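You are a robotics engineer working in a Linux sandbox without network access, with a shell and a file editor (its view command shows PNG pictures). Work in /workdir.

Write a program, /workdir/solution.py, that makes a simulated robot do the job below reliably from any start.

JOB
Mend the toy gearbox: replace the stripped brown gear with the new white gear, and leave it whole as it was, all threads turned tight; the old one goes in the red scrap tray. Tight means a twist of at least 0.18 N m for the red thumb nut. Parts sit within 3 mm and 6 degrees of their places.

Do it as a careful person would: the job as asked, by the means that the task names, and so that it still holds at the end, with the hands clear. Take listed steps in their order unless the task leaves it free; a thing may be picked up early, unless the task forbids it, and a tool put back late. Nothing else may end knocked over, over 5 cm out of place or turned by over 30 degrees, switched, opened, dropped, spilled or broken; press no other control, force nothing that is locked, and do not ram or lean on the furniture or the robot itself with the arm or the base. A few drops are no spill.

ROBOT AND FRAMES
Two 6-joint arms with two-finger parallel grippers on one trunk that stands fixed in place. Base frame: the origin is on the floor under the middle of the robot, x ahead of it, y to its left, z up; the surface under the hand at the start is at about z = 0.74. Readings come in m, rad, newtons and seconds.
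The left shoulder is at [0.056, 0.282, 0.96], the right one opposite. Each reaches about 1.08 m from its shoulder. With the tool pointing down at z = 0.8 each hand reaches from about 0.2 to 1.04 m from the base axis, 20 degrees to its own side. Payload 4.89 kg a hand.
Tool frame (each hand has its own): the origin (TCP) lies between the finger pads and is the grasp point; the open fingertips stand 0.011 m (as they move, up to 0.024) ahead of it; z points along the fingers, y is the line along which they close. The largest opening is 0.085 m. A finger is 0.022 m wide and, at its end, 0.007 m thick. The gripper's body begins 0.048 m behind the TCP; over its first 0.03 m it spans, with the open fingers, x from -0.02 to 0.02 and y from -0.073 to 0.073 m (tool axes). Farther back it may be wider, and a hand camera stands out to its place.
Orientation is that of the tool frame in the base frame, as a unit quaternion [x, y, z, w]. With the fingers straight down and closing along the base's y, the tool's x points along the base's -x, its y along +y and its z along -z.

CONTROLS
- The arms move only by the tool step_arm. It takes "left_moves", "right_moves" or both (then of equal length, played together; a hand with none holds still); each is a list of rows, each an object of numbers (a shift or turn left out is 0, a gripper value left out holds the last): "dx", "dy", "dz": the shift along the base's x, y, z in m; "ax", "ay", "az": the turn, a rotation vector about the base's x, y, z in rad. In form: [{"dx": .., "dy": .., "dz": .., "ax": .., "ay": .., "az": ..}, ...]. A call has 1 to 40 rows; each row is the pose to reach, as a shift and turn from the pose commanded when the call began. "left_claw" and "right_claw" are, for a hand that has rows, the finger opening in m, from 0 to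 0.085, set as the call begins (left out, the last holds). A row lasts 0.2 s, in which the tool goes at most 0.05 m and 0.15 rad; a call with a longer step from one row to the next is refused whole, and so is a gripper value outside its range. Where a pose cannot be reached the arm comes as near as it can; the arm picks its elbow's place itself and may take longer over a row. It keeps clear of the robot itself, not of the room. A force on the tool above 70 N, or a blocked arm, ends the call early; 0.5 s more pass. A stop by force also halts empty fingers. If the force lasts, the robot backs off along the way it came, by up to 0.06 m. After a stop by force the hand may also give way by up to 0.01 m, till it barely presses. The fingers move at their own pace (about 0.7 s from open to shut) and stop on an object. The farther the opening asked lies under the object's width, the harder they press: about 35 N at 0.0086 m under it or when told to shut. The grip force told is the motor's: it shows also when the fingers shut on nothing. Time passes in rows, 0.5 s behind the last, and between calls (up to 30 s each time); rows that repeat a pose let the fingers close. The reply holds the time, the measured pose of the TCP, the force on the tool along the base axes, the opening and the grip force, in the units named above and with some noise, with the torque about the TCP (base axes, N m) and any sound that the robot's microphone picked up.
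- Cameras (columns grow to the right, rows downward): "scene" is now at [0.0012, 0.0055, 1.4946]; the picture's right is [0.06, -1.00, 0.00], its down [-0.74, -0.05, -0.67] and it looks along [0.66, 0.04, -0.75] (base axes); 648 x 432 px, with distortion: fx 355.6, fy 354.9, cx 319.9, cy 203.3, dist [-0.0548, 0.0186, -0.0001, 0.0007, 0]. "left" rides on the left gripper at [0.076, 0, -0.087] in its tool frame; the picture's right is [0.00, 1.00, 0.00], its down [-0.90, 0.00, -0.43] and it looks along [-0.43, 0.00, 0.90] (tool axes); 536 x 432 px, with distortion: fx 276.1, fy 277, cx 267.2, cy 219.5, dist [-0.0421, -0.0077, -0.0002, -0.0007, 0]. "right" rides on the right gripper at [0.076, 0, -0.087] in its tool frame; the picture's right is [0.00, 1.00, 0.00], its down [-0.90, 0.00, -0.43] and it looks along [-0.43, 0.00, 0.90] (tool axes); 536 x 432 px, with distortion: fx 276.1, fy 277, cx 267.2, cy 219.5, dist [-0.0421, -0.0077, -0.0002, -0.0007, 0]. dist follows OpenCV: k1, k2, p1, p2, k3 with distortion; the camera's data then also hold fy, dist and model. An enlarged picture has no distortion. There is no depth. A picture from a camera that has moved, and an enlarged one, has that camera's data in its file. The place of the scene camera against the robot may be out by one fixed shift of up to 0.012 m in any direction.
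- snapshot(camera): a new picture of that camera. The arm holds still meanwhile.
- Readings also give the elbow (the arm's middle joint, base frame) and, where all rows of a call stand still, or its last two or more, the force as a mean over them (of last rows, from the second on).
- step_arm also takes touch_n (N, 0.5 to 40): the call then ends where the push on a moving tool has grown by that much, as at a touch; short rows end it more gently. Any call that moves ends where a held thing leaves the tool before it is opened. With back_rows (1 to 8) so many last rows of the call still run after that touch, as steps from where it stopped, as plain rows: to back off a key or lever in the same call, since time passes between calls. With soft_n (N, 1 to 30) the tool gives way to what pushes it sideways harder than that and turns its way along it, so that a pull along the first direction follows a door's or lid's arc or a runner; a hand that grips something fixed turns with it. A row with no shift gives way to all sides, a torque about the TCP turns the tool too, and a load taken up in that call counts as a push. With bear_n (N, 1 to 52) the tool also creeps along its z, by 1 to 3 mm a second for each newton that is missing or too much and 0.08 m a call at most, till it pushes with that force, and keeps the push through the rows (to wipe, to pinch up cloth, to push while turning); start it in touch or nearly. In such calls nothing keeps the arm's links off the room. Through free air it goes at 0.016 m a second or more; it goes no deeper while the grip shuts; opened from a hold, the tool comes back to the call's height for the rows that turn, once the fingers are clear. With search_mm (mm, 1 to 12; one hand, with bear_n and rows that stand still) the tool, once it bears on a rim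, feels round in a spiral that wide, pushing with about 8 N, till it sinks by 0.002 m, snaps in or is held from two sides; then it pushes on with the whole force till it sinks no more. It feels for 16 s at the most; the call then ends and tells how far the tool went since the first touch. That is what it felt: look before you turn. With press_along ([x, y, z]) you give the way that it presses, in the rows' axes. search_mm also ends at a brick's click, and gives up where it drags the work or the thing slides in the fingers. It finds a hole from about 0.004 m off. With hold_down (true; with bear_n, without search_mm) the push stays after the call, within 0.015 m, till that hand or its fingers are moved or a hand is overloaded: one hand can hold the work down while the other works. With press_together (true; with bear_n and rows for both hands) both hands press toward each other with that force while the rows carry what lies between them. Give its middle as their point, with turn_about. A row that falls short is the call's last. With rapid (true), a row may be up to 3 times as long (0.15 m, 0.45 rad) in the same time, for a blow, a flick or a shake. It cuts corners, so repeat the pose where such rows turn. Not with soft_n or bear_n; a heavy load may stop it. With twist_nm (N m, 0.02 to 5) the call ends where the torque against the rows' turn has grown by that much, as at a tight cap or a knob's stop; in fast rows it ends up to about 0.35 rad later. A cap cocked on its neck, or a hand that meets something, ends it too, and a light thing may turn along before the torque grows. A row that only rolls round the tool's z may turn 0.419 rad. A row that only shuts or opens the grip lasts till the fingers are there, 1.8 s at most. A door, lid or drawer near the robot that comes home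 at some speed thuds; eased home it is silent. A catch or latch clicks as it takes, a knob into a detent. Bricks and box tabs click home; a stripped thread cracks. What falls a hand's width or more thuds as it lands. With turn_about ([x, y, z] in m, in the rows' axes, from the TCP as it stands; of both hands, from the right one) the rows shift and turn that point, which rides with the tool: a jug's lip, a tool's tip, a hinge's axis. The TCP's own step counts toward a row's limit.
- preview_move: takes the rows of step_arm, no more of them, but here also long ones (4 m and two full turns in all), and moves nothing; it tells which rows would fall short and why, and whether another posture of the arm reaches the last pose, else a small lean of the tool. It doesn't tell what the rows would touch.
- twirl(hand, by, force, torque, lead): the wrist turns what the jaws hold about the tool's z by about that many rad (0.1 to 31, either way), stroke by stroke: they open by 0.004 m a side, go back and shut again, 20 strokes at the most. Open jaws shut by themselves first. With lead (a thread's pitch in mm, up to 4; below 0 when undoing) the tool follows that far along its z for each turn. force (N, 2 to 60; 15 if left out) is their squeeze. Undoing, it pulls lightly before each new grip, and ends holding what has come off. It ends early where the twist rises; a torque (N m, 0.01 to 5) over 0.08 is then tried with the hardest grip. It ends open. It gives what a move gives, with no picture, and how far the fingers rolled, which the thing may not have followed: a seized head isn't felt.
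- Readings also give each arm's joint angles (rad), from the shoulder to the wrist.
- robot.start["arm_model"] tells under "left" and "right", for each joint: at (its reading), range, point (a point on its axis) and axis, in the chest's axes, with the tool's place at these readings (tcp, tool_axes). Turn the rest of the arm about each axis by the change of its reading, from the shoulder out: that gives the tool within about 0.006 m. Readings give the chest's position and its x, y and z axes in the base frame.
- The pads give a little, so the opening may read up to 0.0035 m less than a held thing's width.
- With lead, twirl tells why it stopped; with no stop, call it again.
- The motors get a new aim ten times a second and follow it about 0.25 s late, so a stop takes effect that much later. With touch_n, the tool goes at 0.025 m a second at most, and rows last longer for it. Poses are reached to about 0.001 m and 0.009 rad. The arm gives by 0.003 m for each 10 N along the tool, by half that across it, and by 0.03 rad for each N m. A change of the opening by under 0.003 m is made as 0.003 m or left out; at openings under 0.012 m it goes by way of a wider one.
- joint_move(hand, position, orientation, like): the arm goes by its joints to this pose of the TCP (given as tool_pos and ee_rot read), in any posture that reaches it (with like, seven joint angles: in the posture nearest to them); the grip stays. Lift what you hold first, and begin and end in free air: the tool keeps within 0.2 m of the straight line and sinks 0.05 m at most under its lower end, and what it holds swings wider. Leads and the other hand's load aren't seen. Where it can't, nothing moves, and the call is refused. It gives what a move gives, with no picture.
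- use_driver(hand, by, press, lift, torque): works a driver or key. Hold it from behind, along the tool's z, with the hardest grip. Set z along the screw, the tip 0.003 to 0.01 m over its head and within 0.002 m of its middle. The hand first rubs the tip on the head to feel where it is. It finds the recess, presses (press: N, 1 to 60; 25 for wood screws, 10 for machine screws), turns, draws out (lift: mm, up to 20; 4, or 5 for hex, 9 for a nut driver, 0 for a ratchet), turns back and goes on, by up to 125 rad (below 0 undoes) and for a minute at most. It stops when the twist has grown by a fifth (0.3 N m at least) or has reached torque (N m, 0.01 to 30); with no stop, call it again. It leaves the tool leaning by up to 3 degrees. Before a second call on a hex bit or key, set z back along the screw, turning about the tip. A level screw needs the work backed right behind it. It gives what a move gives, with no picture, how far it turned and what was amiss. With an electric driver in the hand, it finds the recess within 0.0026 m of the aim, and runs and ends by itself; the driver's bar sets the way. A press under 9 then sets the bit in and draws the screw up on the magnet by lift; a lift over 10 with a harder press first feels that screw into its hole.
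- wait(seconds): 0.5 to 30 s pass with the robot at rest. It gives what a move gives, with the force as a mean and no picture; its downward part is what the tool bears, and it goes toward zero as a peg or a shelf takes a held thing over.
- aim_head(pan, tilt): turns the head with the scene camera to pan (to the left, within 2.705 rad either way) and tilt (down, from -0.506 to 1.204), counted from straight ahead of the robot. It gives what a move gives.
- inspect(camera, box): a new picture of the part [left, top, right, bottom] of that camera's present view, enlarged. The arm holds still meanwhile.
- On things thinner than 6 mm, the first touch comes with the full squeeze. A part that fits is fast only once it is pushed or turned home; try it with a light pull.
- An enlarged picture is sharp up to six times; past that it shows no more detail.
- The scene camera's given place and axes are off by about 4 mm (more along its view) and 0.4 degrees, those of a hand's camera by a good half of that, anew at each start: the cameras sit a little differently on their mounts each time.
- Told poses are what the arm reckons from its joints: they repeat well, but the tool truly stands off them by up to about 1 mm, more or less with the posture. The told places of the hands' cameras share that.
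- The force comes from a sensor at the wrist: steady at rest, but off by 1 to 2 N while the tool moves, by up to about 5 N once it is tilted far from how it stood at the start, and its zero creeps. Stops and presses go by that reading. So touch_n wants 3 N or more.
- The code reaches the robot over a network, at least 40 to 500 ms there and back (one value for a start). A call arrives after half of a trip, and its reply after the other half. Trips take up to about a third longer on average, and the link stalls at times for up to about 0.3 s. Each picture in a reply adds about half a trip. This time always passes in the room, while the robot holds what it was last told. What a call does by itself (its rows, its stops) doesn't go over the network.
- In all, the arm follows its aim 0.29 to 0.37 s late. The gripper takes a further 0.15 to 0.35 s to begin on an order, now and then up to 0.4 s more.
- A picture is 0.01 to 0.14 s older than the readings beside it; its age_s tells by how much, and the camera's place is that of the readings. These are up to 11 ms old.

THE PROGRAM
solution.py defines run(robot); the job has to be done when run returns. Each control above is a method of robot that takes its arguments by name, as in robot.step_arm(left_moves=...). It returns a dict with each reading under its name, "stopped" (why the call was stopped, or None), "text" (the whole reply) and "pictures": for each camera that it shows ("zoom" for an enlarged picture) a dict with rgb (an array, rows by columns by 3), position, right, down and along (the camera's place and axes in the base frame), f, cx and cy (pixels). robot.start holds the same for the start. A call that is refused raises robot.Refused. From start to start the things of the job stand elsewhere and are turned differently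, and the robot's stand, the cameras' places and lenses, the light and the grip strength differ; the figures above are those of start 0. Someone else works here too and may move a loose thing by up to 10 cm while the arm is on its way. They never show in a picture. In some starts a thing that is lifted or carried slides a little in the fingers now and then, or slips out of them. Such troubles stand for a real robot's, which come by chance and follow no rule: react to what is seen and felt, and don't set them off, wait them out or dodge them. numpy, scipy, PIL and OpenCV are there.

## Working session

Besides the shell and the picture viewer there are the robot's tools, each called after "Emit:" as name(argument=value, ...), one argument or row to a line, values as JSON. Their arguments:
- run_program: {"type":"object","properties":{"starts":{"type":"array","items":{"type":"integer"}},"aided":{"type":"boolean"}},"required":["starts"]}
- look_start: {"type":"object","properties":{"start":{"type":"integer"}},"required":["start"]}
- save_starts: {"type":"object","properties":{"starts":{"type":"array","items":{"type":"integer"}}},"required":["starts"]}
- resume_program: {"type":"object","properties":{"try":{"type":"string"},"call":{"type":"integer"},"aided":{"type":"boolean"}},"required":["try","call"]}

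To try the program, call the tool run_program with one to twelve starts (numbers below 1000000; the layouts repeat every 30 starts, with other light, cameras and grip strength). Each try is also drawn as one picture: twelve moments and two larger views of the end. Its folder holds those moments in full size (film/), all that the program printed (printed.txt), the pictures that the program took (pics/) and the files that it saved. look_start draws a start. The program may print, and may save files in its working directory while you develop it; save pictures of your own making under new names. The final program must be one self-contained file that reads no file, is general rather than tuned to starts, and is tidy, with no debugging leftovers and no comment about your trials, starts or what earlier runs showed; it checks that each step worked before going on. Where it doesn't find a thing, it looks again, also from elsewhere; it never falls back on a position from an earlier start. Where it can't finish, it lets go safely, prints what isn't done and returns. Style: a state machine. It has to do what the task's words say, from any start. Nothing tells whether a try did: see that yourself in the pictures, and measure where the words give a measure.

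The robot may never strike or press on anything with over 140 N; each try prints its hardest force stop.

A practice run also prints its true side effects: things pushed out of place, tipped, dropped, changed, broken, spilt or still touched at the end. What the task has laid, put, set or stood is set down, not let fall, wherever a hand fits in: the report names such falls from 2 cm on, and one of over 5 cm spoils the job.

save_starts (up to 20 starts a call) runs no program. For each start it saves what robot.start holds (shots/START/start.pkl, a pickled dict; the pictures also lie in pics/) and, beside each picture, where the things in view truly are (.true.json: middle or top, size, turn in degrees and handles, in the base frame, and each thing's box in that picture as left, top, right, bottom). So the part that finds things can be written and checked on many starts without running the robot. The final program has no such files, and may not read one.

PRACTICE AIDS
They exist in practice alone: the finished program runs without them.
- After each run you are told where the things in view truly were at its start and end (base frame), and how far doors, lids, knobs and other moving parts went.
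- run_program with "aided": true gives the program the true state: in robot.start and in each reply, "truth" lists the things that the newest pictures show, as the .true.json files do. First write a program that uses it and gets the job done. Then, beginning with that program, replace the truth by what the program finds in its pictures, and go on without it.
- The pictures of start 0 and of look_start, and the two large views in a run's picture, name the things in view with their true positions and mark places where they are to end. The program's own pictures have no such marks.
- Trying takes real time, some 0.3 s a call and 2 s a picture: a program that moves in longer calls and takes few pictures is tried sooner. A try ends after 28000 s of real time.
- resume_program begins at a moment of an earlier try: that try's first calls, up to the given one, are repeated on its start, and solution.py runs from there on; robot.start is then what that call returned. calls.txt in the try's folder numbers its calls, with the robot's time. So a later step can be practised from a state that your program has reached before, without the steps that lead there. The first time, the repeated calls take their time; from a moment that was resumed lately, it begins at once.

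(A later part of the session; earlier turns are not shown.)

```bash
cd /workdir && cat src/d_job.py
```

```text
# ---------------------------------------------------------------------------------- the job

TABLE_GUESS = 0.74
TRAVEL = 0.122       # heights of the tool over the table: clear of the gearbox with a part in hand,
OVERVIEW = 0.26      # and for a wide view
CLUTTER = 0.025      # the height allowed for whatever else lies on the table
TIGHT = 0.30         # N m, with a margin over the 0.18 that counts as tight
THREAD_TURNS = 7     # one more than it takes
CASE_WEIGHT = 2.3    # N
ROUNDS = 12          # tries for each step
MAP_CELLS, MAP_STEP = 160, 2 * MM

# Where the camera looks at the nut from to find its own place on the hand: yaw, x, y, height.
MOUNT_VIEWS = [(0, -0.02, 0, 0.12), (0, 0, 0, 0.025), (PI / 2, 0, 0, 0.025), (PI / 2, -0.03, 0.05, 0.05),
               (PI / 2, 0, 0, 0.09), (-PI / 2, 0, 0, 0.09), (-PI / 2, -0.03, -0.05, 0.05), (-PI / 2, 0, 0, 0.025)]
# Where it looks over the table from, counted from the gearbox.
VANTAGES = [(-0.08, 0), (0, 0.1), (0, -0.12), (-0.14, 0.16), (-0.14, -0.18), (-0.2, 0)]
# Where a part feels for its post, along (real) and across the gearbox.
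FEELERS = np.array([0, -1.3, 1.3, 1.3j, -1.3j, -1.5 + 1.5j, 1.5 + 1.5j, 1.5 - 1.5j, -1.5 - 1.5j, -2.8, 2.8]) * MM


class Mender:
    """The state machine: each state is a method that returns the next one."""

    def __init__(self, robot):
        self.robot = robot
        self.arms = [Arm(robot, 'right'), Arm(robot, 'left')]
        self.arm = None
        self.table = TABLE_GUESS
        self.grey = None       # the table's colour to the hand camera
        self.spots = None      # a grid of places on the table,
        self.bare = None       # and how far the bare table reaches round each
        self.places = {}       # where each thing was last seen or left
        self.held = None       # the pose of the part in hand, in the tool's frame,
        self.girth = 0.0       # and its width between the fingers
        self.misses = []       # the tool's poses in which it failed to get hold of the part
        self.steps = list(STEPS)
        self.rounds = 0
        self.trouble = ''

    def run(self):
        state = self.locate
        while state:
            try:
                state = state()
            except (Setback, self.robot.Refused) as trouble:
                self.trouble = str(trouble)
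                self.rounds += 1
                state = self.recover if self.rounds < ROUNDS else self.give_up
            except GiveUp as trouble:
                self.trouble = str(trouble)
                state = self.give_up

    @property
    def part(self):
        return self.steps[0][0]

    @property
    def goal(self):
        return self.steps[0][1]

    @property
    def gearbox(self):
        return self.places[GEARBOX]

    @property
    def work_yaw(self):
        """The hand's yaw with which the fingers close across the gearbox."""
        return nearest(self.gearbox.yaw, 0.5 * self.arm.sign, PI)

    def seat(self, part):
        return level(self.gearbox.apply(part.seat), self.work_yaw)

    def over(self, point, height):
        """The point at a height over the table."""
        return np.r_[point[:2], self.table + height]

    # ------------------------------------------------------------------ getting one's bearings

    def locate(self):
        """Finds the gearbox with the head camera, picks an arm and takes the other out of the way."""
        picture = self.robot.start['pictures']['scene']
        for pan in (None, 0.0, 0.5, -0.5):
            if pan is not None:
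                for arm in self.arms:
                    arm.park()
                self.robot.aim_head(pan=pan, tilt=0.8)
                picture = self.robot.snapshot(camera='scene')['pictures']['scene']
            clue, place = spot_gearbox(View(picture, camera_pose(picture)), level([0.7, 0, self.table]), 0.6)
            if clue > 0.05:
                break
        else:
            raise GiveUp('the gearbox is not to be seen')
        right, left = (arm.slack(hand_at(self.over(place.at, TRAVEL))) for arm in self.arms)
        working, idle = self.arms if min(left, 0.03) <= right else self.arms[::-1]
        idle.park()
        self.arm, self.places[GEARBOX] = working, place
        return self.survey

    def survey(self):
        """Finds the gearbox's place and heading with the hand camera, and maps the bare table."""
        for vantage in VANTAGES:
            view = self.overlook(vantage)
            _, place = spot_gearbox(view, level(self.gearbox.at), 0.15)
            match, plate = pin_down(view, PLATE, [place], 0.015, (5 * MM, 5 * MM, 0, 0, 0, 0.05),
                                    np.arange(0, PI, 0.02))
            if match > GEARBOX.sure:
                break
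        else:
            raise GiveUp('the gearbox is not to be seen from near by')
        self.grey = grey_of(view.rgb)
        green = view.share(plate.nudged(0.02 * UP), 45, MAP_STEP, self.grey, GREEN, MAP_STEP)[33:58]
        self.places[GEARBOX] = plate * level((0, 0, 0), 0 if green[:, 45:].sum() > green[:, :45].sum() else PI)
        self.map_table(view)
        return self.calibrate

    def map_table(self, view):
        line = np.arange(-MAP_CELLS, MAP_CELLS + 1) * MAP_STEP
        self.spots = self.gearbox.at[:2] + np.dstack(np.meshgrid(line, line))
        image, covered = view.plan(level(self.gearbox.at), MAP_CELLS, MAP_STEP)
        slope = ndimage.gaussian_gradient_magnitude(np.log(image.mean(2) + 12), 1.0)
        plain = covered & painted(image, self.grey, GREY) & (slope < 0.035)
        patches, _ = ndimage.label(ndimage.binary_erosion(plain, iterations=2))
        close = gap(GEARBOX, self.gearbox, self.spots) < 0.05
        table = patches == np.bincount(patches[close & (patches > 0)], minlength=2).argmax()
        self.bare = (ndimage.distance_transform_edt(table) + 2) * MAP_STEP

    def calibrate(self):
        """Finds the camera's true place on the hand from views of the nut, and feels the nut's height."""
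        arm, top, sightings = self.arm, self.seat(NUT).apply(NUT.height * UP), []
        for yaw, *offset in MOUNT_VIEWS:
            arm.move(arm.within_reach(hand_at(top + offset, yaw)))
            view = arm.zoom(top, 0.026)
            match, nut = pin_down(view, NUT.shape, [level(top - (NUT.height + z) * UP) for z in (-0.005, 0, 0.005)],
                                  0.016, (3 * MM, 3 * MM, 5 * MM, 0, 0, 0))
            if match > NUT.sure:
                sightings.append((view, arm.pose, view.pixels(nut.apply(NUT.height * UP))))
        if len(sightings) < len(MOUNT_VIEWS) - 2:
            raise Setback('the nut is not to be seen well')
        _, top = solve_mount(sightings, arm.mount, top)
        arm.move(hand_at(top + (FINGER + 0.014) * UP, self.work_yaw), claw=0.0)
        if not arm.sink(hand_at(top + (FINGER - 0.012) * UP, self.work_yaw), 4):
            raise Setback('the nut is not to be felt')
        arm.move(arm.pose.nudged(0.004 * UP))
        arm.sink(arm.pose.nudged(-0.008 * UP), 3)
        arm.mount, top = solve_mount(sightings, arm.mount, np.r_[top[:2], arm.pose.at[2] - FINGER])
        arm.move(arm.pose.nudged(0.012 * UP))
        self.table = top[2] - NUT.seat[2] - NUT.height
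        self.places[GEARBOX] = level(self.over(top, 0), self.gearbox.yaw)
        for part in (NUT, BRIDGE, BLUE_GEAR, OLD_GEAR):
            self.places[part] = self.seat(part)
        self.rounds = 0
        return self.prepare

    # ------------------------------------------------------------------ going about and looking

    def travel(self, tool, claw=None):
        """Goes up, across above everything on the table, and down to a pose or as near as it can."""
        arm, here = self.arm, self.arm.pose
        height = self.table + TRAVEL + (0.04 if self.held and not self.held_well() else 0)
        way = [pose.nudged(max(height - pose.at[2], 0) * UP) for pose in (here, tool)] + [tool]
        if np.linalg.norm((here.at - tool.at)[:2]) < 6 * MM and (here.turn * tool.turn.inv()).magnitude() < 0.1:
            way = [tool]
        arm.move(*map(arm.within_reach, way), claw=claw, pace=0.02 if self.held else 0.04)

    def overlook(self, vantage):
        self.travel(hand_at(self.over(self.gearbox.at[:2] + vantage, OVERVIEW)), claw=WIDE_OPEN)
        return self.arm.snapshot()

    def on_gearbox(self, pose):
        return gap(GEARBOX, self.gearbox, pose.at) < 0

    def yaw_for(self, thing, pose):
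        """The handiest yaw at a thing; behind the gearbox the camera stays on the robot's side."""
        if thing is BRIDGE:
            return nearest(pose.yaw, self.work_yaw / 2, PI)
        if self.on_gearbox(pose):
            return self.work_yaw
        if self.arm.slack(hand_at(self.over(pose.at, 0.09))) < 0.005:
            return self.arm.bearing(pose.at)
        return 0.0 if pose.at[0] > self.gearbox.at[0] + 0.04 else self.work_yaw

    def supports(self, thing, place):
        """The ways in which a thing near a place could stand upright."""
        poses = [level(self.over(place.at, 0), place.yaw)]
        if thing is not TRAY:
            if TRAY in self.places and gap(TRAY, self.places[TRAY], place.at) < 0.01:
                poses.append(poses[0].nudged(TRAY_FLOOR * UP))
            if np.linalg.norm((place.at - self.seat(thing).at)[:2]) < 0.03:
                poses.append(self.seat(thing))
        return poses

    def standing(self, thing, pose):
        """What a thing stands upright on, if it does."""
        support = min(self.supports(thing, pose), key=lambda other: abs(other.at[2] - pose.at[2]))
        return support if pose.tilt < 0.07 and abs(support.at[2] - pose.at[2]) < 3 * MM else None

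    def recognise(self, thing, place, span=0.015):
        """A thing's pose from an enlarged picture, if it stands upright within `span` of a place."""
        poses, long = self.supports(thing, place), bool(thing.stretch)
        view = self.arm.zoom(np.vstack([spine(thing, pose) for pose in poses]), thing.radius + span)
        match, pose = pin_down(view, thing.shape, poses, span, (2 * MM, 2 * MM, 1.5 * MM, 0.02, 0.02, 0.02 * long),
                               np.arange(-0.2, 0.21, 0.02) if long else (0.0,))
        support = self.standing(thing, pose)
        see_through = thing is BRIDGE and self.on_gearbox(pose)
        if match < thing.sure or not support or not see_through and view.tinted(thing, pose, self.grey) < 0.3:
            return None
        sight = view.camera.at - pose.at
        upright = level(pose.at + sight * (support.at[2] - pose.at[2]) / sight[2], pose.yaw)
        return fit([(view, thing.shape)], upright, (MM, MM, 0, 0, 0, 0.01 * long))[1]

    def study(self, thing, place):
        """A part's pose from enlarged pictures from three sides, however it lies near a place."""
        height = max(place.at[2] - self.table + 0.015, 0.03 * self.on_gearbox(place))
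        clue, views = level(self.over(place.at, height), place.yaw), []
        for yaw in (1.9, 0, -1.9):
            x, y, _ = level(clue.at, yaw).apply([-0.05, 0, 0])
            self.travel(hand_at(self.over([min(x, self.gearbox.at[0] + 0.1), y], 0.2), yaw), claw=WIDE_OPEN)
            views.append(self.arm.zoom(spine(thing, clue), thing.radius + 0.025))
        match, pose = any_pose(views, thing, clue, self.grey)
        if not thing.more and pose.axis @ (self.places[NUT].axis if thing is NUT else UP) < 0:
            pose = pose * thing.overturned    # both its sides look alike
        return pose if match > thing.likely else None

    def examine(self, thing):
        """Looks down on the place where a thing should stand, and notes it if it is there."""
        place = self.places[thing]
        tool = hand_at(self.over(place.at, TRAVEL), self.yaw_for(thing, place))
        if self.arm.slack(tool.nudged(-0.03 * self.arm.outward(place.at))) < 0:
            tool = self.arm.leaned_to_reach(tool, place.at, 0)
        self.travel(tool, None if self.held else WIDE_OPEN if thing is TRAY else thing.width + ELBOW_ROOM)
        pose = self.recognise(thing, place)
        if pose:
            self.places[thing] = pose
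        return pose

    def clues(self, view, thing):
        """The likeliest places of a thing in a wide picture: on the table, or high up on the gearbox."""
        step, yaws = (2 * MM, np.arange(0, PI, 0.05)) if thing.stretch else (1.2 * MM, (0.0,))
        x, y, _ = self.places.get(thing, self.gearbox).at - self.gearbox.at
        found = []
        for height, span, count in ((0, 0.36, 3), (0.042, 0.11, 1)):
            centre, cells = level(self.over(self.gearbox.at, height)), int(span / step)
            edges = scan(view, exact(thing.shape), centre, span, step, yaws)
            colour = view.share(centre.nudged(0.6 * thing.height * UP), cells, step, self.grey, thing.colour,
                                thing.radius / 2)
            line = np.arange(-cells, cells + 1) * step
            near_last_place = 1 + np.exp(-(np.hypot(line[None] - x, line[:, None] - y) / 0.2) ** 2)
            found += peaks((np.maximum(edges, 0) + 0.15) * (colour + 0.2) * near_last_place, centre, step, count, yaws)
        return [pose for _, pose in sorted(found, key=lambda clue: -clue[0])]

    def find(self, thing):
        """Looks for a thing where it should be, and then all over the table."""
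        last = self.places.get(thing)
        if last and last.tilt < 0.5 and self.examine(thing):
            return self.places[thing]
        looks = [self.recognise] if thing is TRAY else [self.study] if last else [self.recognise, self.study]
        for look, vantage in product(looks, VANTAGES):
            for clue in self.clues(self.overlook(vantage), thing):
                pose = look(thing, clue)
                if pose:
                    self.places[thing] = pose
                    if self.standing(thing, pose):
                        self.examine(thing)
                    return self.places[thing]
        raise GiveUp(f'the {thing.name} is not to be found')

    def sight_posts(self):
        """Notes where the stud and the pin stand now: the case has some play on its plate."""
        between = level(self.gearbox.apply([PIN_X / 2, 0, 0.105]), self.work_yaw)
        self.travel(hand_at(between.apply([self.arm.mount.at[0], 0, 0]), self.work_yaw), 0.06)
        view = self.arm.zoom(self.gearbox.apply([[0, 0, STUD_TOP], [PIN_X, 0, PIN_TOP]]), 0.008)
        match, pose = pin_down(view, POSTS, [self.gearbox], 2.5 * MM, (MM, MM, 0, 0, 0, 0.004))
        if match > 0.5:
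            self.places[GEARBOX] = pose

    def look_in_hand(self):
        """Notes how the part sits in the fingers, which let it tip only about the line on which they close."""
        part, guess = self.part, self.held
        view = self.arm.zoom(spine(part, self.arm.pose * guess), part.radius + 0.008)
        view.camera = self.arm.mount    # from here on, all is in the tool's frame
        guesses = [guess * Pose(z * MM * UP) for z in (0, 1.5, 3, -1.5, -3, -4.5, -6)]
< truncated lines 283-286 >
...axis))
            match, pose = fit([(view, part.shape)], straight, (MM, MM, MM, 0, 0, turn), 0.3 * MM)
        if match < 0.6 * part.sure:
            raise Setback(f'the {part.name} sits badly in the fingers')
        self.held = pose

    # ------------------------------------------------------------------ taking and leaving a part

    def room(self, points):
        """How far points lie from the known things, but for the part at hand."""
        return np.min([gap(thing, pose, points) for thing, pose in self.places.items() if thing is not self.part], 0)

    def surroundings(self):
        """Points all over the known things and under them, but for the part at hand."""
        points = np.vstack([cloud(thing, pose) for thing, pose in self.places.items() if thing is not self.part])
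        return np.vstack([points[points[:, 2] > self.table + drop] - drop * UP for drop in np.arange(0, 0.06, 0.012)])

    def plan_grasp(self, pose):
        """The best way to take the part: clear of all else, within reach, and such that it can be set upright."""
        arm, around, liked = self.arm, self.surroundings(), self.yaw_for(self.part, pose)

        def awkwardness(grasp):
            tool = grasp.tool
            lean, yaw = lean_and_yaw(tool)
            x, _, z = tool.turn.inv().apply(pose.axis)
            camera_drop = -tool.turn.apply([1, 0, 0])[2]
            return (grasp.drawback + 0.5 * np.linalg.norm(lean) + 0.3 * abs(nearest(yaw, liked) - liked)
                    + (STOOP - LEAN) * (x < 0 and -z < np.cos(LEAN)) + 10 * max(camera_drop - 0.4, 0)
                    + 10 * (abs(arm.coordinates(tool)[5] - arm.neutral(tool.at)) > 2.7)
                    + 50 * max(tool.apply([0.11, 0, -0.07])[0] - max(self.gearbox.at[0] + 0.1, tool.at[0] + 0.02), 0)
                    + 200 * max(3 * MM - arm.slack(tool.nudged(0.02 * UP)), 0)
                    + 400 * max(self.table + MM - grasp.lowest(), 0)
                    + sum(np.linalg.norm(tool.at - miss.at) < 0.012 and (tool.turn * miss.turn.inv()).magnitude() < 0.4
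                          for miss in self.misses))

        best, least = None, np.inf
        for cost, grasp in sorted(((awkwardness(grasp), grasp) for grasp in grasps(self.part, pose)),
                                  key=lambda option: option[0]):
            if cost >= least:
                break
            cost += 400 * grasp.intrusion(around)
            if cost < least:
                best, least = grasp, cost
        if least > 12:
            raise Setback(f'there is no way to take the {self.part.name}')
        return best

    def comes_free(self):
        """Lifts the fingers by a little, and tells by the weight whether the case stays behind."""
        start, before = self.arm.pose, self.arm.load()
        self.arm.move(start.nudged(0.0035 * UP))
        if self.arm.load() - before < CASE_WEIGHT / 2:
            return True
        self.arm.move(start)
        return False

    def holding(self):
        """Whether the part is still in hand; after it has fallen the fingers may shut on something thinner."""
        return bool(self.held) and self.arm.opening > self.girth - 0.004

    def confirm_hold(self):
        if not self.holding():
            raise Setback(f'the {self.part.name} slipped out of the fingers')

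    def held_well(self):
        """Whether the part is held by its top, straight and in the middle."""
        return (self.held.tilt > PI - 0.08 and abs(self.arm.opening - self.part.width) < 0.004
                and np.hypot(*self.held.at[:2]) < 0.012)

    def lowering(self, spot):
        """The hand as it sets the part down on a spot, as upright as the hand may lean."""
        part, tool = self.part, hand_at(spot.at, spot.yaw)
        righting = shortest_turn((tool * self.held).axis, UP)
        limit = STOOP if self.held.axis[0] > 3 * abs(self.held.axis[1]) else LEAN
        tool = tool.nudged(0, righting * limit / max(np.linalg.norm(righting), limit))
        tool = tool.nudged(spot.at + part.height / 2 * UP - middle(part, tool * self.held))
        tool = self.arm.leaned_to_reach(tool, spot.at, 0.035)
        grasp = Grasp(tool, self.arm.opening, self.arm.opening + ELBOW_ROOM, 0)
        lowest = min(cloud(part, tool * self.held)[:, 2].min(), grasp.lowest())
        return replace(grasp, tool=tool.nudged((spot.at[2] - lowest) * UP))

    def free_spot(self):
        """The handiest place with bare table all round the part and room for the hand."""
        part, taken = self.part, self.spots[::3, ::3][self.bare[::3, ::3] <= 2 * MAP_STEP]
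        around = np.r_[self.surroundings(), np.insert(taken, 2, self.table + CLUTTER, axis=1)]
        room = np.minimum(self.bare, self.room(self.spots))
        heading = np.array([np.sin(self.work_yaw), np.cos(self.work_yaw)])
        least = np.min([ndimage.shift(room, s * heading / MAP_STEP, order=0)
                        for s in np.linspace(-part.stretch, part.stretch, 13 if part.stretch else 1)], axis=0)
        offset = self.spots - self.gearbox.at[:2]
        wanted = part.radius + (0.028 if self.held_well() else 0.045)
        cost = (np.linalg.norm(offset + [0.05, 0], axis=-1) + 10 * np.maximum(wanted - least, 0)
                + 3 * np.maximum(offset[..., 0], 0)
                + 3 * np.maximum(np.linalg.norm(self.spots - self.arm.base[:2], axis=-1) - 0.86, 0))
        roomy = least > part.radius + 0.01
        for point in self.spots[roomy][np.argsort(cost[roomy])[::25]]:
            spot = level(self.over(point, 0), self.work_yaw)
            if not self.lowering(spot).intrusion(around):
                return spot
        raise GiveUp(f'there is no room for the {part.name}')

    def set_down(self, spot):
        """Lowers the part till it stands, and lets go."""
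        arm, tool = self.arm, self.lowering(spot).tool
        self.travel(tool.nudged(0.035 * UP))
        touched = arm.sink(tool.nudged(-0.01 * UP), 3.5)
        self.confirm_hold()
        if not touched or arm.pose.at[2] > tool.at[2] + 0.012:
            self.bare[np.linalg.norm(self.spots - spot.at[:2], axis=-1) < 0.03] = 0
            raise Setback(f'the {self.part.name} found no footing')
        self.let_go()

    def let_go(self):
        """Opens the fingers and draws them back. A gear that fell is not trusted to be upright."""
        arm, part = self.arm, self.part
        if self.held:
            pose = arm.pose * self.held
            self.places[part] = pose * part.overturned if part.more and not self.holding() else pose
            self.held = None
        if arm.opening > 2 * MM and arm.read('grasp_force') > 5:
            arm.grip(min(arm.opening + ELBOW_ROOM, WIDE_OPEN))
        arm.move(arm.within_reach(arm.pose * Pose(-0.03 * UP)), pace=0.01)

    def empty_hand(self):
        if self.holding():
            self.arm.move(self.arm.within_reach(self.arm.pose.nudged(0.015 * UP)), pace=0.005)
            self.set_down(self.free_spot())
        else:
            self.let_go()

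    # ------------------------------------------------------------------ one step of the job

    def prepare(self):
        """Makes sure of the place where the part is to go."""
        if self.goal == SCRAP:
            self.find(TRAY)
        elif self.goal == MOUNT:
            self.sight_posts()
        return self.seek

    def seek(self):
        pose = self.find(self.part)
        if self.arrived(pose):
            return self.tighten if self.steps[0] == (NUT, MOUNT) else self.next_step
        on_stud = pose.tilt < 0.2 and np.linalg.norm((pose.at - self.gearbox.at)[:2]) < 4 * MM
        return self.unscrew if self.part is NUT and on_stud else self.pick_up

    def seated(self, part, pose):
        seat = self.seat(part)
        askew = abs(nearest(pose.yaw, seat.yaw, PI) - seat.yaw) if part.stretch else 0.0
        return np.linalg.norm(pose.at - seat.at) < 3 * MM and max(pose.tilt, askew) < 0.06

    def arrived(self, pose):
        part = self.part
        if self.goal == MOUNT:
            return self.seated(part, pose)
        if self.goal == SCRAP:
            inside = self.places[TRAY].inverse().apply(middle(part, pose))
            return bool(np.all(np.abs(inside) < [0.036, 0.03, 0.026]))
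        return bool(self.standing(part, pose)) and self.room(spine(part, pose)).min() > part.radius + 0.006

    def at_nut(self):
        """The pose from which the fingers reach the nut all along its thread."""
        return hand_at(self.seat(NUT).at + (0.005 + FINGER) * UP, lean_and_yaw(self.arm.pose)[1])

    def unscrew(self):
        """Turns the nut all along its thread, and tells by the weight whether it is free."""
        arm, opening = self.arm, NUT.width + 0.013
        if self.seated(NUT, self.places[NUT]):
            self.places[GEARBOX] = level(self.over(self.places[NUT].at, 0), self.gearbox.yaw)
        self.travel(hand_at(self.over(self.gearbox.at, TRAVEL), self.work_yaw), claw=opening)
        for turns in (THREAD_TURNS, 2, 2, 2):
            for _ in range(turns):
                arm.move(self.at_nut(), claw=opening)
                arm.twirl(by=-2 * PI, force=20)
            arm.move(self.at_nut(), claw=opening)
            arm.grip(0.0)
            if abs(arm.opening - NUT.width) > 0.004:
                raise Setback('the fingers missed the nut')
            if self.comes_free():
                break
        else:
            raise Setback('the nut does not come off')
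        self.held, self.girth = Pose((0, 0, FINGER), DOWN), arm.opening
        arm.move(arm.pose.nudged(0.012 * UP), pace=0.004)
        return self.carry

    def pick_up(self):
        arm, part, pose = self.arm, self.part, self.places[self.part]
        grasp = self.plan_grasp(pose)
        tool, way = grasp.tool, grasp.tool.axis
        heights, clear = cloud(part, pose)[:, 2], self.table + (STUD_TOP if self.on_gearbox(pose) else TRAY.height)
        self.travel(tool.nudged((max(heights.max(), clear) + 0.008 - grasp.lowest()) / way[2] * way), grasp.opening)
        self.misses.append(tool)
        if arm.sink(tool, 5, way) and (tool.at - arm.pose.at) @ way > 2 * MM:
            raise Setback(f'the fingers met something at the {part.name}')
        arm.grip(0.0)
        if abs(arm.opening - grasp.width) > 0.005:
            raise Setback(f'the fingers missed the {part.name}')
        held = arm.pose.inverse() * pose
        if self.on_gearbox(pose) and not self.seated(part, pose) and not self.comes_free():
            raise Setback(f'the {part.name} is stuck')
        self.held, self.girth = held, arm.opening
        self.misses.pop()
        arm.move(arm.within_reach(arm.pose.nudged(max(clear + 0.004 - heights.min(), 0.012) * UP)), pace=0.005)
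        return self.carry

    def carry(self):
        """A part that is not held well is first stood on the table, to be taken anew."""
        self.confirm_hold()
        if self.held_well():
            self.look_in_hand()
        if self.goal == ASIDE or not self.held_well():
            return self.put_aside
        return self.scrap if self.goal == SCRAP else self.mount

    def put_aside(self):
        self.set_down(self.free_spot())
        return self.check

    def scrap(self):
        tray = self.examine(TRAY)
        if not tray:
            raise Setback('the scrap tray is no longer where it was')
        self.set_down(level(tray.at + TRAY_FLOOR * UP, self.yaw_for(TRAY, tray)))
        return self.check

    def mount(self):
        """Threads the part onto its post and takes it down to its seat."""
        arm, part, seat = self.arm, self.part, self.seat(self.part)
        top = self.table + part.post
        home = self.table + THREAD_START if part is NUT else seat.at[2]

        def holding_at(z):
            yaw = (hand_at(seat.at, seat.yaw) * self.held).yaw
            return level(np.r_[seat.at[:2], z], nearest(seat.yaw, yaw, PI) if part.stretch else yaw) * self.held.inverse()

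        def foot():
            return (arm.pose * self.held).at[2]

        self.travel(holding_at(top + 0.011))
        for miss in FEELERS:
            self.confirm_hold()
            self.look_in_hand()
            seat = self.seat(part) * Pose([miss.real, miss.imag, 0])
            arm.move(holding_at(top + 0.005), pace=0.005)
            arm.sink(holding_at(home - 0.004), 5)
            for force in (6, 7, 8, 10):
                if home + 1.2 * MM < foot() < top and self.holding():
                    arm.sink(arm.pose.nudged((home - 0.004 - foot()) * UP), force)
            self.confirm_hold()
            if foot() < home + 1.5 * MM:
                break
            arm.move(arm.pose.nudged((top + 0.01 - foot()) * UP), pace=0.005)
        else:
            raise Setback(f'the {part.name} does not go onto its post')
        if part is not NUT:
            self.let_go()
            return self.check
        arm.sink(arm.pose.nudged(-0.006 * UP), 8)
        self.places[NUT], self.held = arm.pose * self.held, None
        return self.tighten

    def tighten(self):
        """A nut that lies at its seat and only spins there is the wrong way up for the thread."""
        arm, seat, was_seated = self.arm, self.seat(NUT), self.seated(NUT, self.places[NUT])
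        if arm.opening > NUT.width + 0.004:
            arm.move(self.at_nut())
        for _ in range(4 if was_seated else THREAD_TURNS + 2):
            stop = arm.twirl(by=2 * PI, force=15, lead=1.0, torque=TIGHT)
            arm.move(self.at_nut(), claw=NUT.width + 0.013)
            if stop:
                break
        self.places[NUT] = seat * NUT.overturned if was_seated and not stop else seat
        if 'torque asked' not in stop:
            raise Setback('the nut does not get tight')
        return self.check

    def check(self):
        if not self.arrived(self.find(self.part)):
            raise Setback(f'the {self.part.name} is not {self.goal} yet')
        return self.next_step

    def next_step(self):
        print(f'The {self.part.name} is {self.goal}.')
        self.steps.pop(0)
        self.rounds, self.misses = 0, []
        return self.prepare if self.steps else self.finish

    def recover(self):
        """Empties the hand and lifts it clear; the step then begins anew."""
        print(f'Trying again: {self.trouble}.')
        if not self.arm:
            return self.locate
        self.empty_hand()
        return self.prepare if NUT in self.places else self.survey

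    def finish(self):
        with suppress(Setback, self.robot.Refused):
            self.overlook(VANTAGES[0])
        print('The gearbox is mended.')

    def give_up(self):
        print(f'Stopping: {self.trouble}.')
        if self.arm:
            for action in (self.empty_hand, self.let_go, lambda: self.overlook(VANTAGES[0])):
                with suppress(Setback, GiveUp, self.robot.Refused):
                    action()
        print('Not done: ' + '; '.join(f'{part.name} {goal}' for part, goal in dict.fromkeys(self.steps)) + '.')


def run(robot):
    Mender(robot).run()
```

```bash
cd /workdir && sed -n 275,295p src/d_job.py && cat src/c_arm.py
```

```text
            self.places[GEARBOX] = pose

    def look_in_hand(self):
        """Notes how the part sits in the fingers, which let it tip only about the line on which they close."""
        part, guess = self.part, self.held
        view = self.arm.zoom(spine(part, self.arm.pose * guess), part.radius + 0.008)
        view.camera = self.arm.mount    # from here on, all is in the tool's frame
        guesses = [guess * Pose(z * MM * UP) for z in (0, 1.5, 3, -1.5, -3, -4.5, -6)]
        turn = 0.02 * bool(part.stretch)
        match, pose = pin_down(view, part.shape, guesses, 0.008, (2 * MM, 2 * MM, 2 * MM, 0, 0.03, turn))
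        if np.linalg.norm(shortest_turn(guess.axis, pose.axis)) < 0.03:
            straight = pose.swung(pose.apply(part.height * UP), shortest_turn(pose.axis, guess.axis))
            match, pose = fit([(view, part.shape)], straight, (MM, MM, MM, 0, 0, turn), 0.3 * MM)
        if match < 0.6 * part.sure:
            raise Setback(f'the {part.name} sits badly in the fingers')
        self.held = pose

    # ------------------------------------------------------------------ taking and leaving a part

    def room(self, points):
        """How far points lie from the known things, but for the part at hand."""
# ---------------------------------------------------------------------------------- the arm

FINGER = 0.0238      # from the tool's origin to the tips of nearly shut fingers
WIDE_OPEN = 0.085
ELBOW_ROOM = 0.016   # how much wider than a part the fingers open
SWING = 0.14         # the most that a row turns
LEAN = 0.6           # how far the hand may lean near the table,
STOOP = 1.13         # and how far with its camera uppermost


def hand_at(at, yaw=0.0):
    """The tool pointing down; with yaw 0 its camera is on the robot's side."""
    return level(at, yaw) * Pose((0, 0, 0), DOWN)


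def lean_and_yaw(tool):
    lean = shortest_turn(-UP, tool.axis)
    return lean, (Rot.from_rotvec(-lean) * tool.turn * DOWN.inv()).as_rotvec()[2]


def reach_of(opening):
    """From the tool's origin to the fingertips, which swing back as they open."""
    return FINGER - 0.0128 * (max(opening - 0.012, 0) / 0.073) ** 2


@dataclass
class Grasp:
    tool: Pose
    width: float       # of the part between the fingers
    opening: float     # of the fingers before they shut
    drawback: float

    def intrusion(self, points):
        """How deep points reach into the way of the fingers, their links, the body and the camera."""
        x, y, z = self.tool.inverse().apply(points).T
        y, tips, inner, outer = np.abs(y), reach_of(self.width), self.width / 2, self.opening / 2
        columns = [((np.abs(x) < 0.0125) & (y > inner) & (y < outer + 0.0085), tips + MM),
                   ((np.abs(x) < 0.016) & (y > inner) & (y < outer + 0.022), tips - 0.02),
                   ((np.abs(x) < 0.03) & (y < 0.075), -0.03), ((x > 0) & (x < 0.11) & (y < 0.04), -0.055)]
        return max(np.max(front - z[inside], initial=0) for inside, front in columns)

    def lowest(self):
        """The height of the lowest corner of the fingertips, the body and the camera."""
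        corners = np.array([[0.011, self.opening / 2 + 0.007, reach_of(self.width)], [0.03, 0.075, -0.035]])
        corners = np.vstack([corners, corners * [-1, 1, 1], [0.11, 0.04, -0.055]])
        return self.tool.apply(np.r_[corners, corners * [1, -1, 1]])[:, 2].min()


def grasps(part, pose):
    """Ways to take a part: by its top from about its axis, or across its rim from any side."""
    radius, foot, top = np.array(part.drums[0]) * MM
    for across, rim in ([((0, s, 0), 2 * radius) for s in (1, -1)] + [((0, 0, s), top - foot) for s in (1, -1)]
                        if part.stretch else
                        [((-np.sin(spin), np.cos(spin), 0), 2 * radius) for spin in np.arange(24) * PI / 12]):
        across = pose.turn.apply(across)
        if abs(across[2]) > np.sin(LEAN):
            continue
        steepest = unit(across * across[2] - UP)
        ways = [Rot.from_rotvec(lean * across).apply(steepest) for lean in np.linspace(-LEAN, LEAN, 9)]
        for way in ways + [-pose.axis] * bool(pose.tilt < LEAN and rim == 2 * radius):
            turn = Rot.from_matrix(np.c_[np.cross(across, way), across, way])
            slant = np.linalg.norm(shortest_turn(-pose.axis, way))
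            holds = [((foot + top) / 2, depth * MM, rim, 0.8 - 0.06 * depth) for depth in (7, 4.5, 2)]
            if slant < LEAN + 0.01:
                holds += [(part.tips + rise * MM + 0.011 * np.sin(slant), 0, part.width, 0.1 * rise) for rise in (0, 3)]
            for (z, depth, width, flaw), shift in product(holds, np.linspace(-1, 1, 7) * 0.075 if part.stretch else [0]):
                tool = Pose(pose.apply([shift, 0, z]) + (depth - reach_of(width)) * way, turn)
                for room, squeeze in ((ELBOW_ROOM, 0), (0.007, 0.2)):
                    yield Grasp(tool, width, width + room, slant + flaw + squeeze + 15 * abs(shift))


class Arm:
    def __init__(self, robot, side):
        self.robot, self.side, self.reading = robot, side, robot.start
        self.sign = 1 if side == 'left' else -1
        self.lens = robot.start['pictures'][side]
        self.mount = self.pose.inverse() * camera_pose(self.lens)
        self.base = np.array([0.06, 0.42 * self.sign, 0.96])

    def read(self, name):
        return self.reading[f'{self.side}_{name}']

    @property
    def pose(self):
        return Pose(self.read('tool_pos'), Rot.from_quat(self.read('ee_rot')))

    @property
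    def opening(self):
        return self.read('grip_width')

    def outward(self, point):
        return unit((point - self.base) * [1, 1, 0])

    def bearing(self, point):
        way = self.outward(point)
        return np.arctan2(way[1], way[0])

    def neutral(self, point):
        """The yaw in the middle of the wrist's range."""
        return self.bearing(point) - 0.16 * self.sign

    def slack(self, tool):
        """How much farther the arm could stretch at this pose."""
        wrist = tool.at - 0.242 * tool.axis - self.base
        heading = np.arctan2(wrist[1], wrist[0]) + self.sign * np.arcsin(min(1, 0.134 / np.hypot(*wrist[:2])))
        ahead = np.array([np.cos(heading), np.sin(heading), 0])
        wrist = wrist - 0.1 * unit(np.cross(tool.axis, np.cross(UP, ahead)))
        return 0.8173 - np.hypot(wrist @ ahead, wrist[2])

    def within_reach(self, tool):
        while self.slack(tool) < 2 * MM:
            tool = tool.nudged(-2 * MM * self.outward(tool.at))
        return tool

    def leaned_to_reach(self, tool, pivot, headroom):
        """The pose, leaned outward about a point as far as is needed to reach it from above."""
        hinge = np.cross(self.outward(pivot), UP)
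        for angle in np.linspace(0, LEAN, 31):
            leaned = tool.swung(pivot, angle * hinge)
            if self.slack(leaned.nudged(headroom * UP)) > 3 * MM:
                return leaned
        raise Setback('the place is out of reach')

    def play(self, poses, claw=None, **options):
        """Takes the tool through poses, a row each; tells why it stopped, if it did."""
        start = self.pose
        for first in range(0, len(poses), 40):
            rows = [dict(zip(('dx', 'dy', 'dz', 'ax', 'ay', 'az'),
                             map(float, np.r_[pose.at - start.at, (pose.turn * start.turn.inv()).as_rotvec()])))
                    for pose in poses[first:first + 40]]
            if claw is not None:
                options[f'{self.side}_claw'] = float(claw)
            self.reading = self.robot.step_arm(**{f'{self.side}_moves': rows}, **options)
            if self.reading['stopped']:
                return self.reading['stopped']
            start = poses[first + len(rows) - 1]
        return None

    def coordinates(self, tool):
        """Place, lean, and the yaw that lies within the wrist's range."""
        lean, yaw = lean_and_yaw(tool)
        return np.r_[tool.at, lean[:2], nearest(yaw, self.neutral(tool.at))]

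    def move(self, *waypoints, claw=None, pace=0.04):
        """Eases from pose to pose. No last step is so short that the arm would leave it out."""
        poses, here = [], self.coordinates(self.pose)
        for waypoint in waypoints:
            way = self.coordinates(waypoint) - here
            length, angle = np.linalg.norm(way[:3]), np.linalg.norm(way[3:5]) + abs(way[5])
            least = 1 / max(length / (2 * MM), angle / 0.015, 1e-9)
            if least > 1:
                continue
            count = int(np.ceil(PI / 2 * max(length / pace, angle / SWING)))
            shares = (1 - np.cos(PI * np.arange(1, count) / count)) / 2
            for q in here + np.outer(np.r_[shares[shares < 1 - least], 1], way):
                poses.append(hand_at(q[:3], q[5]).nudged(0, np.r_[q[3:5], 0]))
            here = here + way
        if poses or claw is not None:
            stop = self.play(poses or [self.pose], claw)
            if stop or np.linalg.norm(self.pose.at - waypoints[-1].at) > 5 * MM:
                raise Setback(stop or 'the hand did not get there')

    def sink(self, tool, force, way=-UP):
        """Goes along a straight way to a pose; tells whether a touch ended that."""
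        length = (tool.at - self.pose.at) @ way
        rests = np.linspace(length, 0, max(int(length / (2.6 * MM)), 1) + 1)[1:]
        return bool(self.play([tool.nudged(-rest * way) for rest in rests], touch_n=force))

    def park(self):
        self.move(self.pose, claw=WIDE_OPEN)
        self.move(hand_at([0.35, 0.62 * self.sign, 1.08]))

    def grip(self, opening):
        self.play([self.pose], opening)

    def load(self):
        """The downward force on the tool at rest, from a zero that creeps."""
        self.reading = self.robot.wait(seconds=1.5)
        return -self.read('contact_force')[2]

    def twirl(self, **options):
        self.reading = self.robot.twirl(hand=self.side, **options)
        return self.reading['stopped'] or ''

    def snapshot(self):
        return View(self.robot.snapshot(camera=self.side)['pictures'][self.side], self.pose * self.mount)

    def zoom(self, points, margin):
        """An enlarged picture that shows the points and all within `margin` of them."""
        wide = View(self.lens, self.pose * self.mount)
        around = np.vstack([np.eye(3)[:2], -np.eye(3)[:2]]) * margin
        pixels = wide.pixels(np.reshape(points, (-1, 1, 3)) + around)
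        low = np.array([pixels.real.min(), pixels.imag.min()])
        high = np.array([pixels.real.max(), pixels.imag.max()])
        frame = np.array(wide.rgb.shape[1::-1])
        size = frame * np.clip(((high - low) / frame).max(), 1 / 6, 1)
        corner = np.clip((low + high - size) / 2, 0, frame - size)
        box = [int(edge) for edge in np.r_[corner, corner + size]]
        return View(self.robot.inspect(camera=self.side, box=box)['pictures']['zoom'], wide.camera)
```

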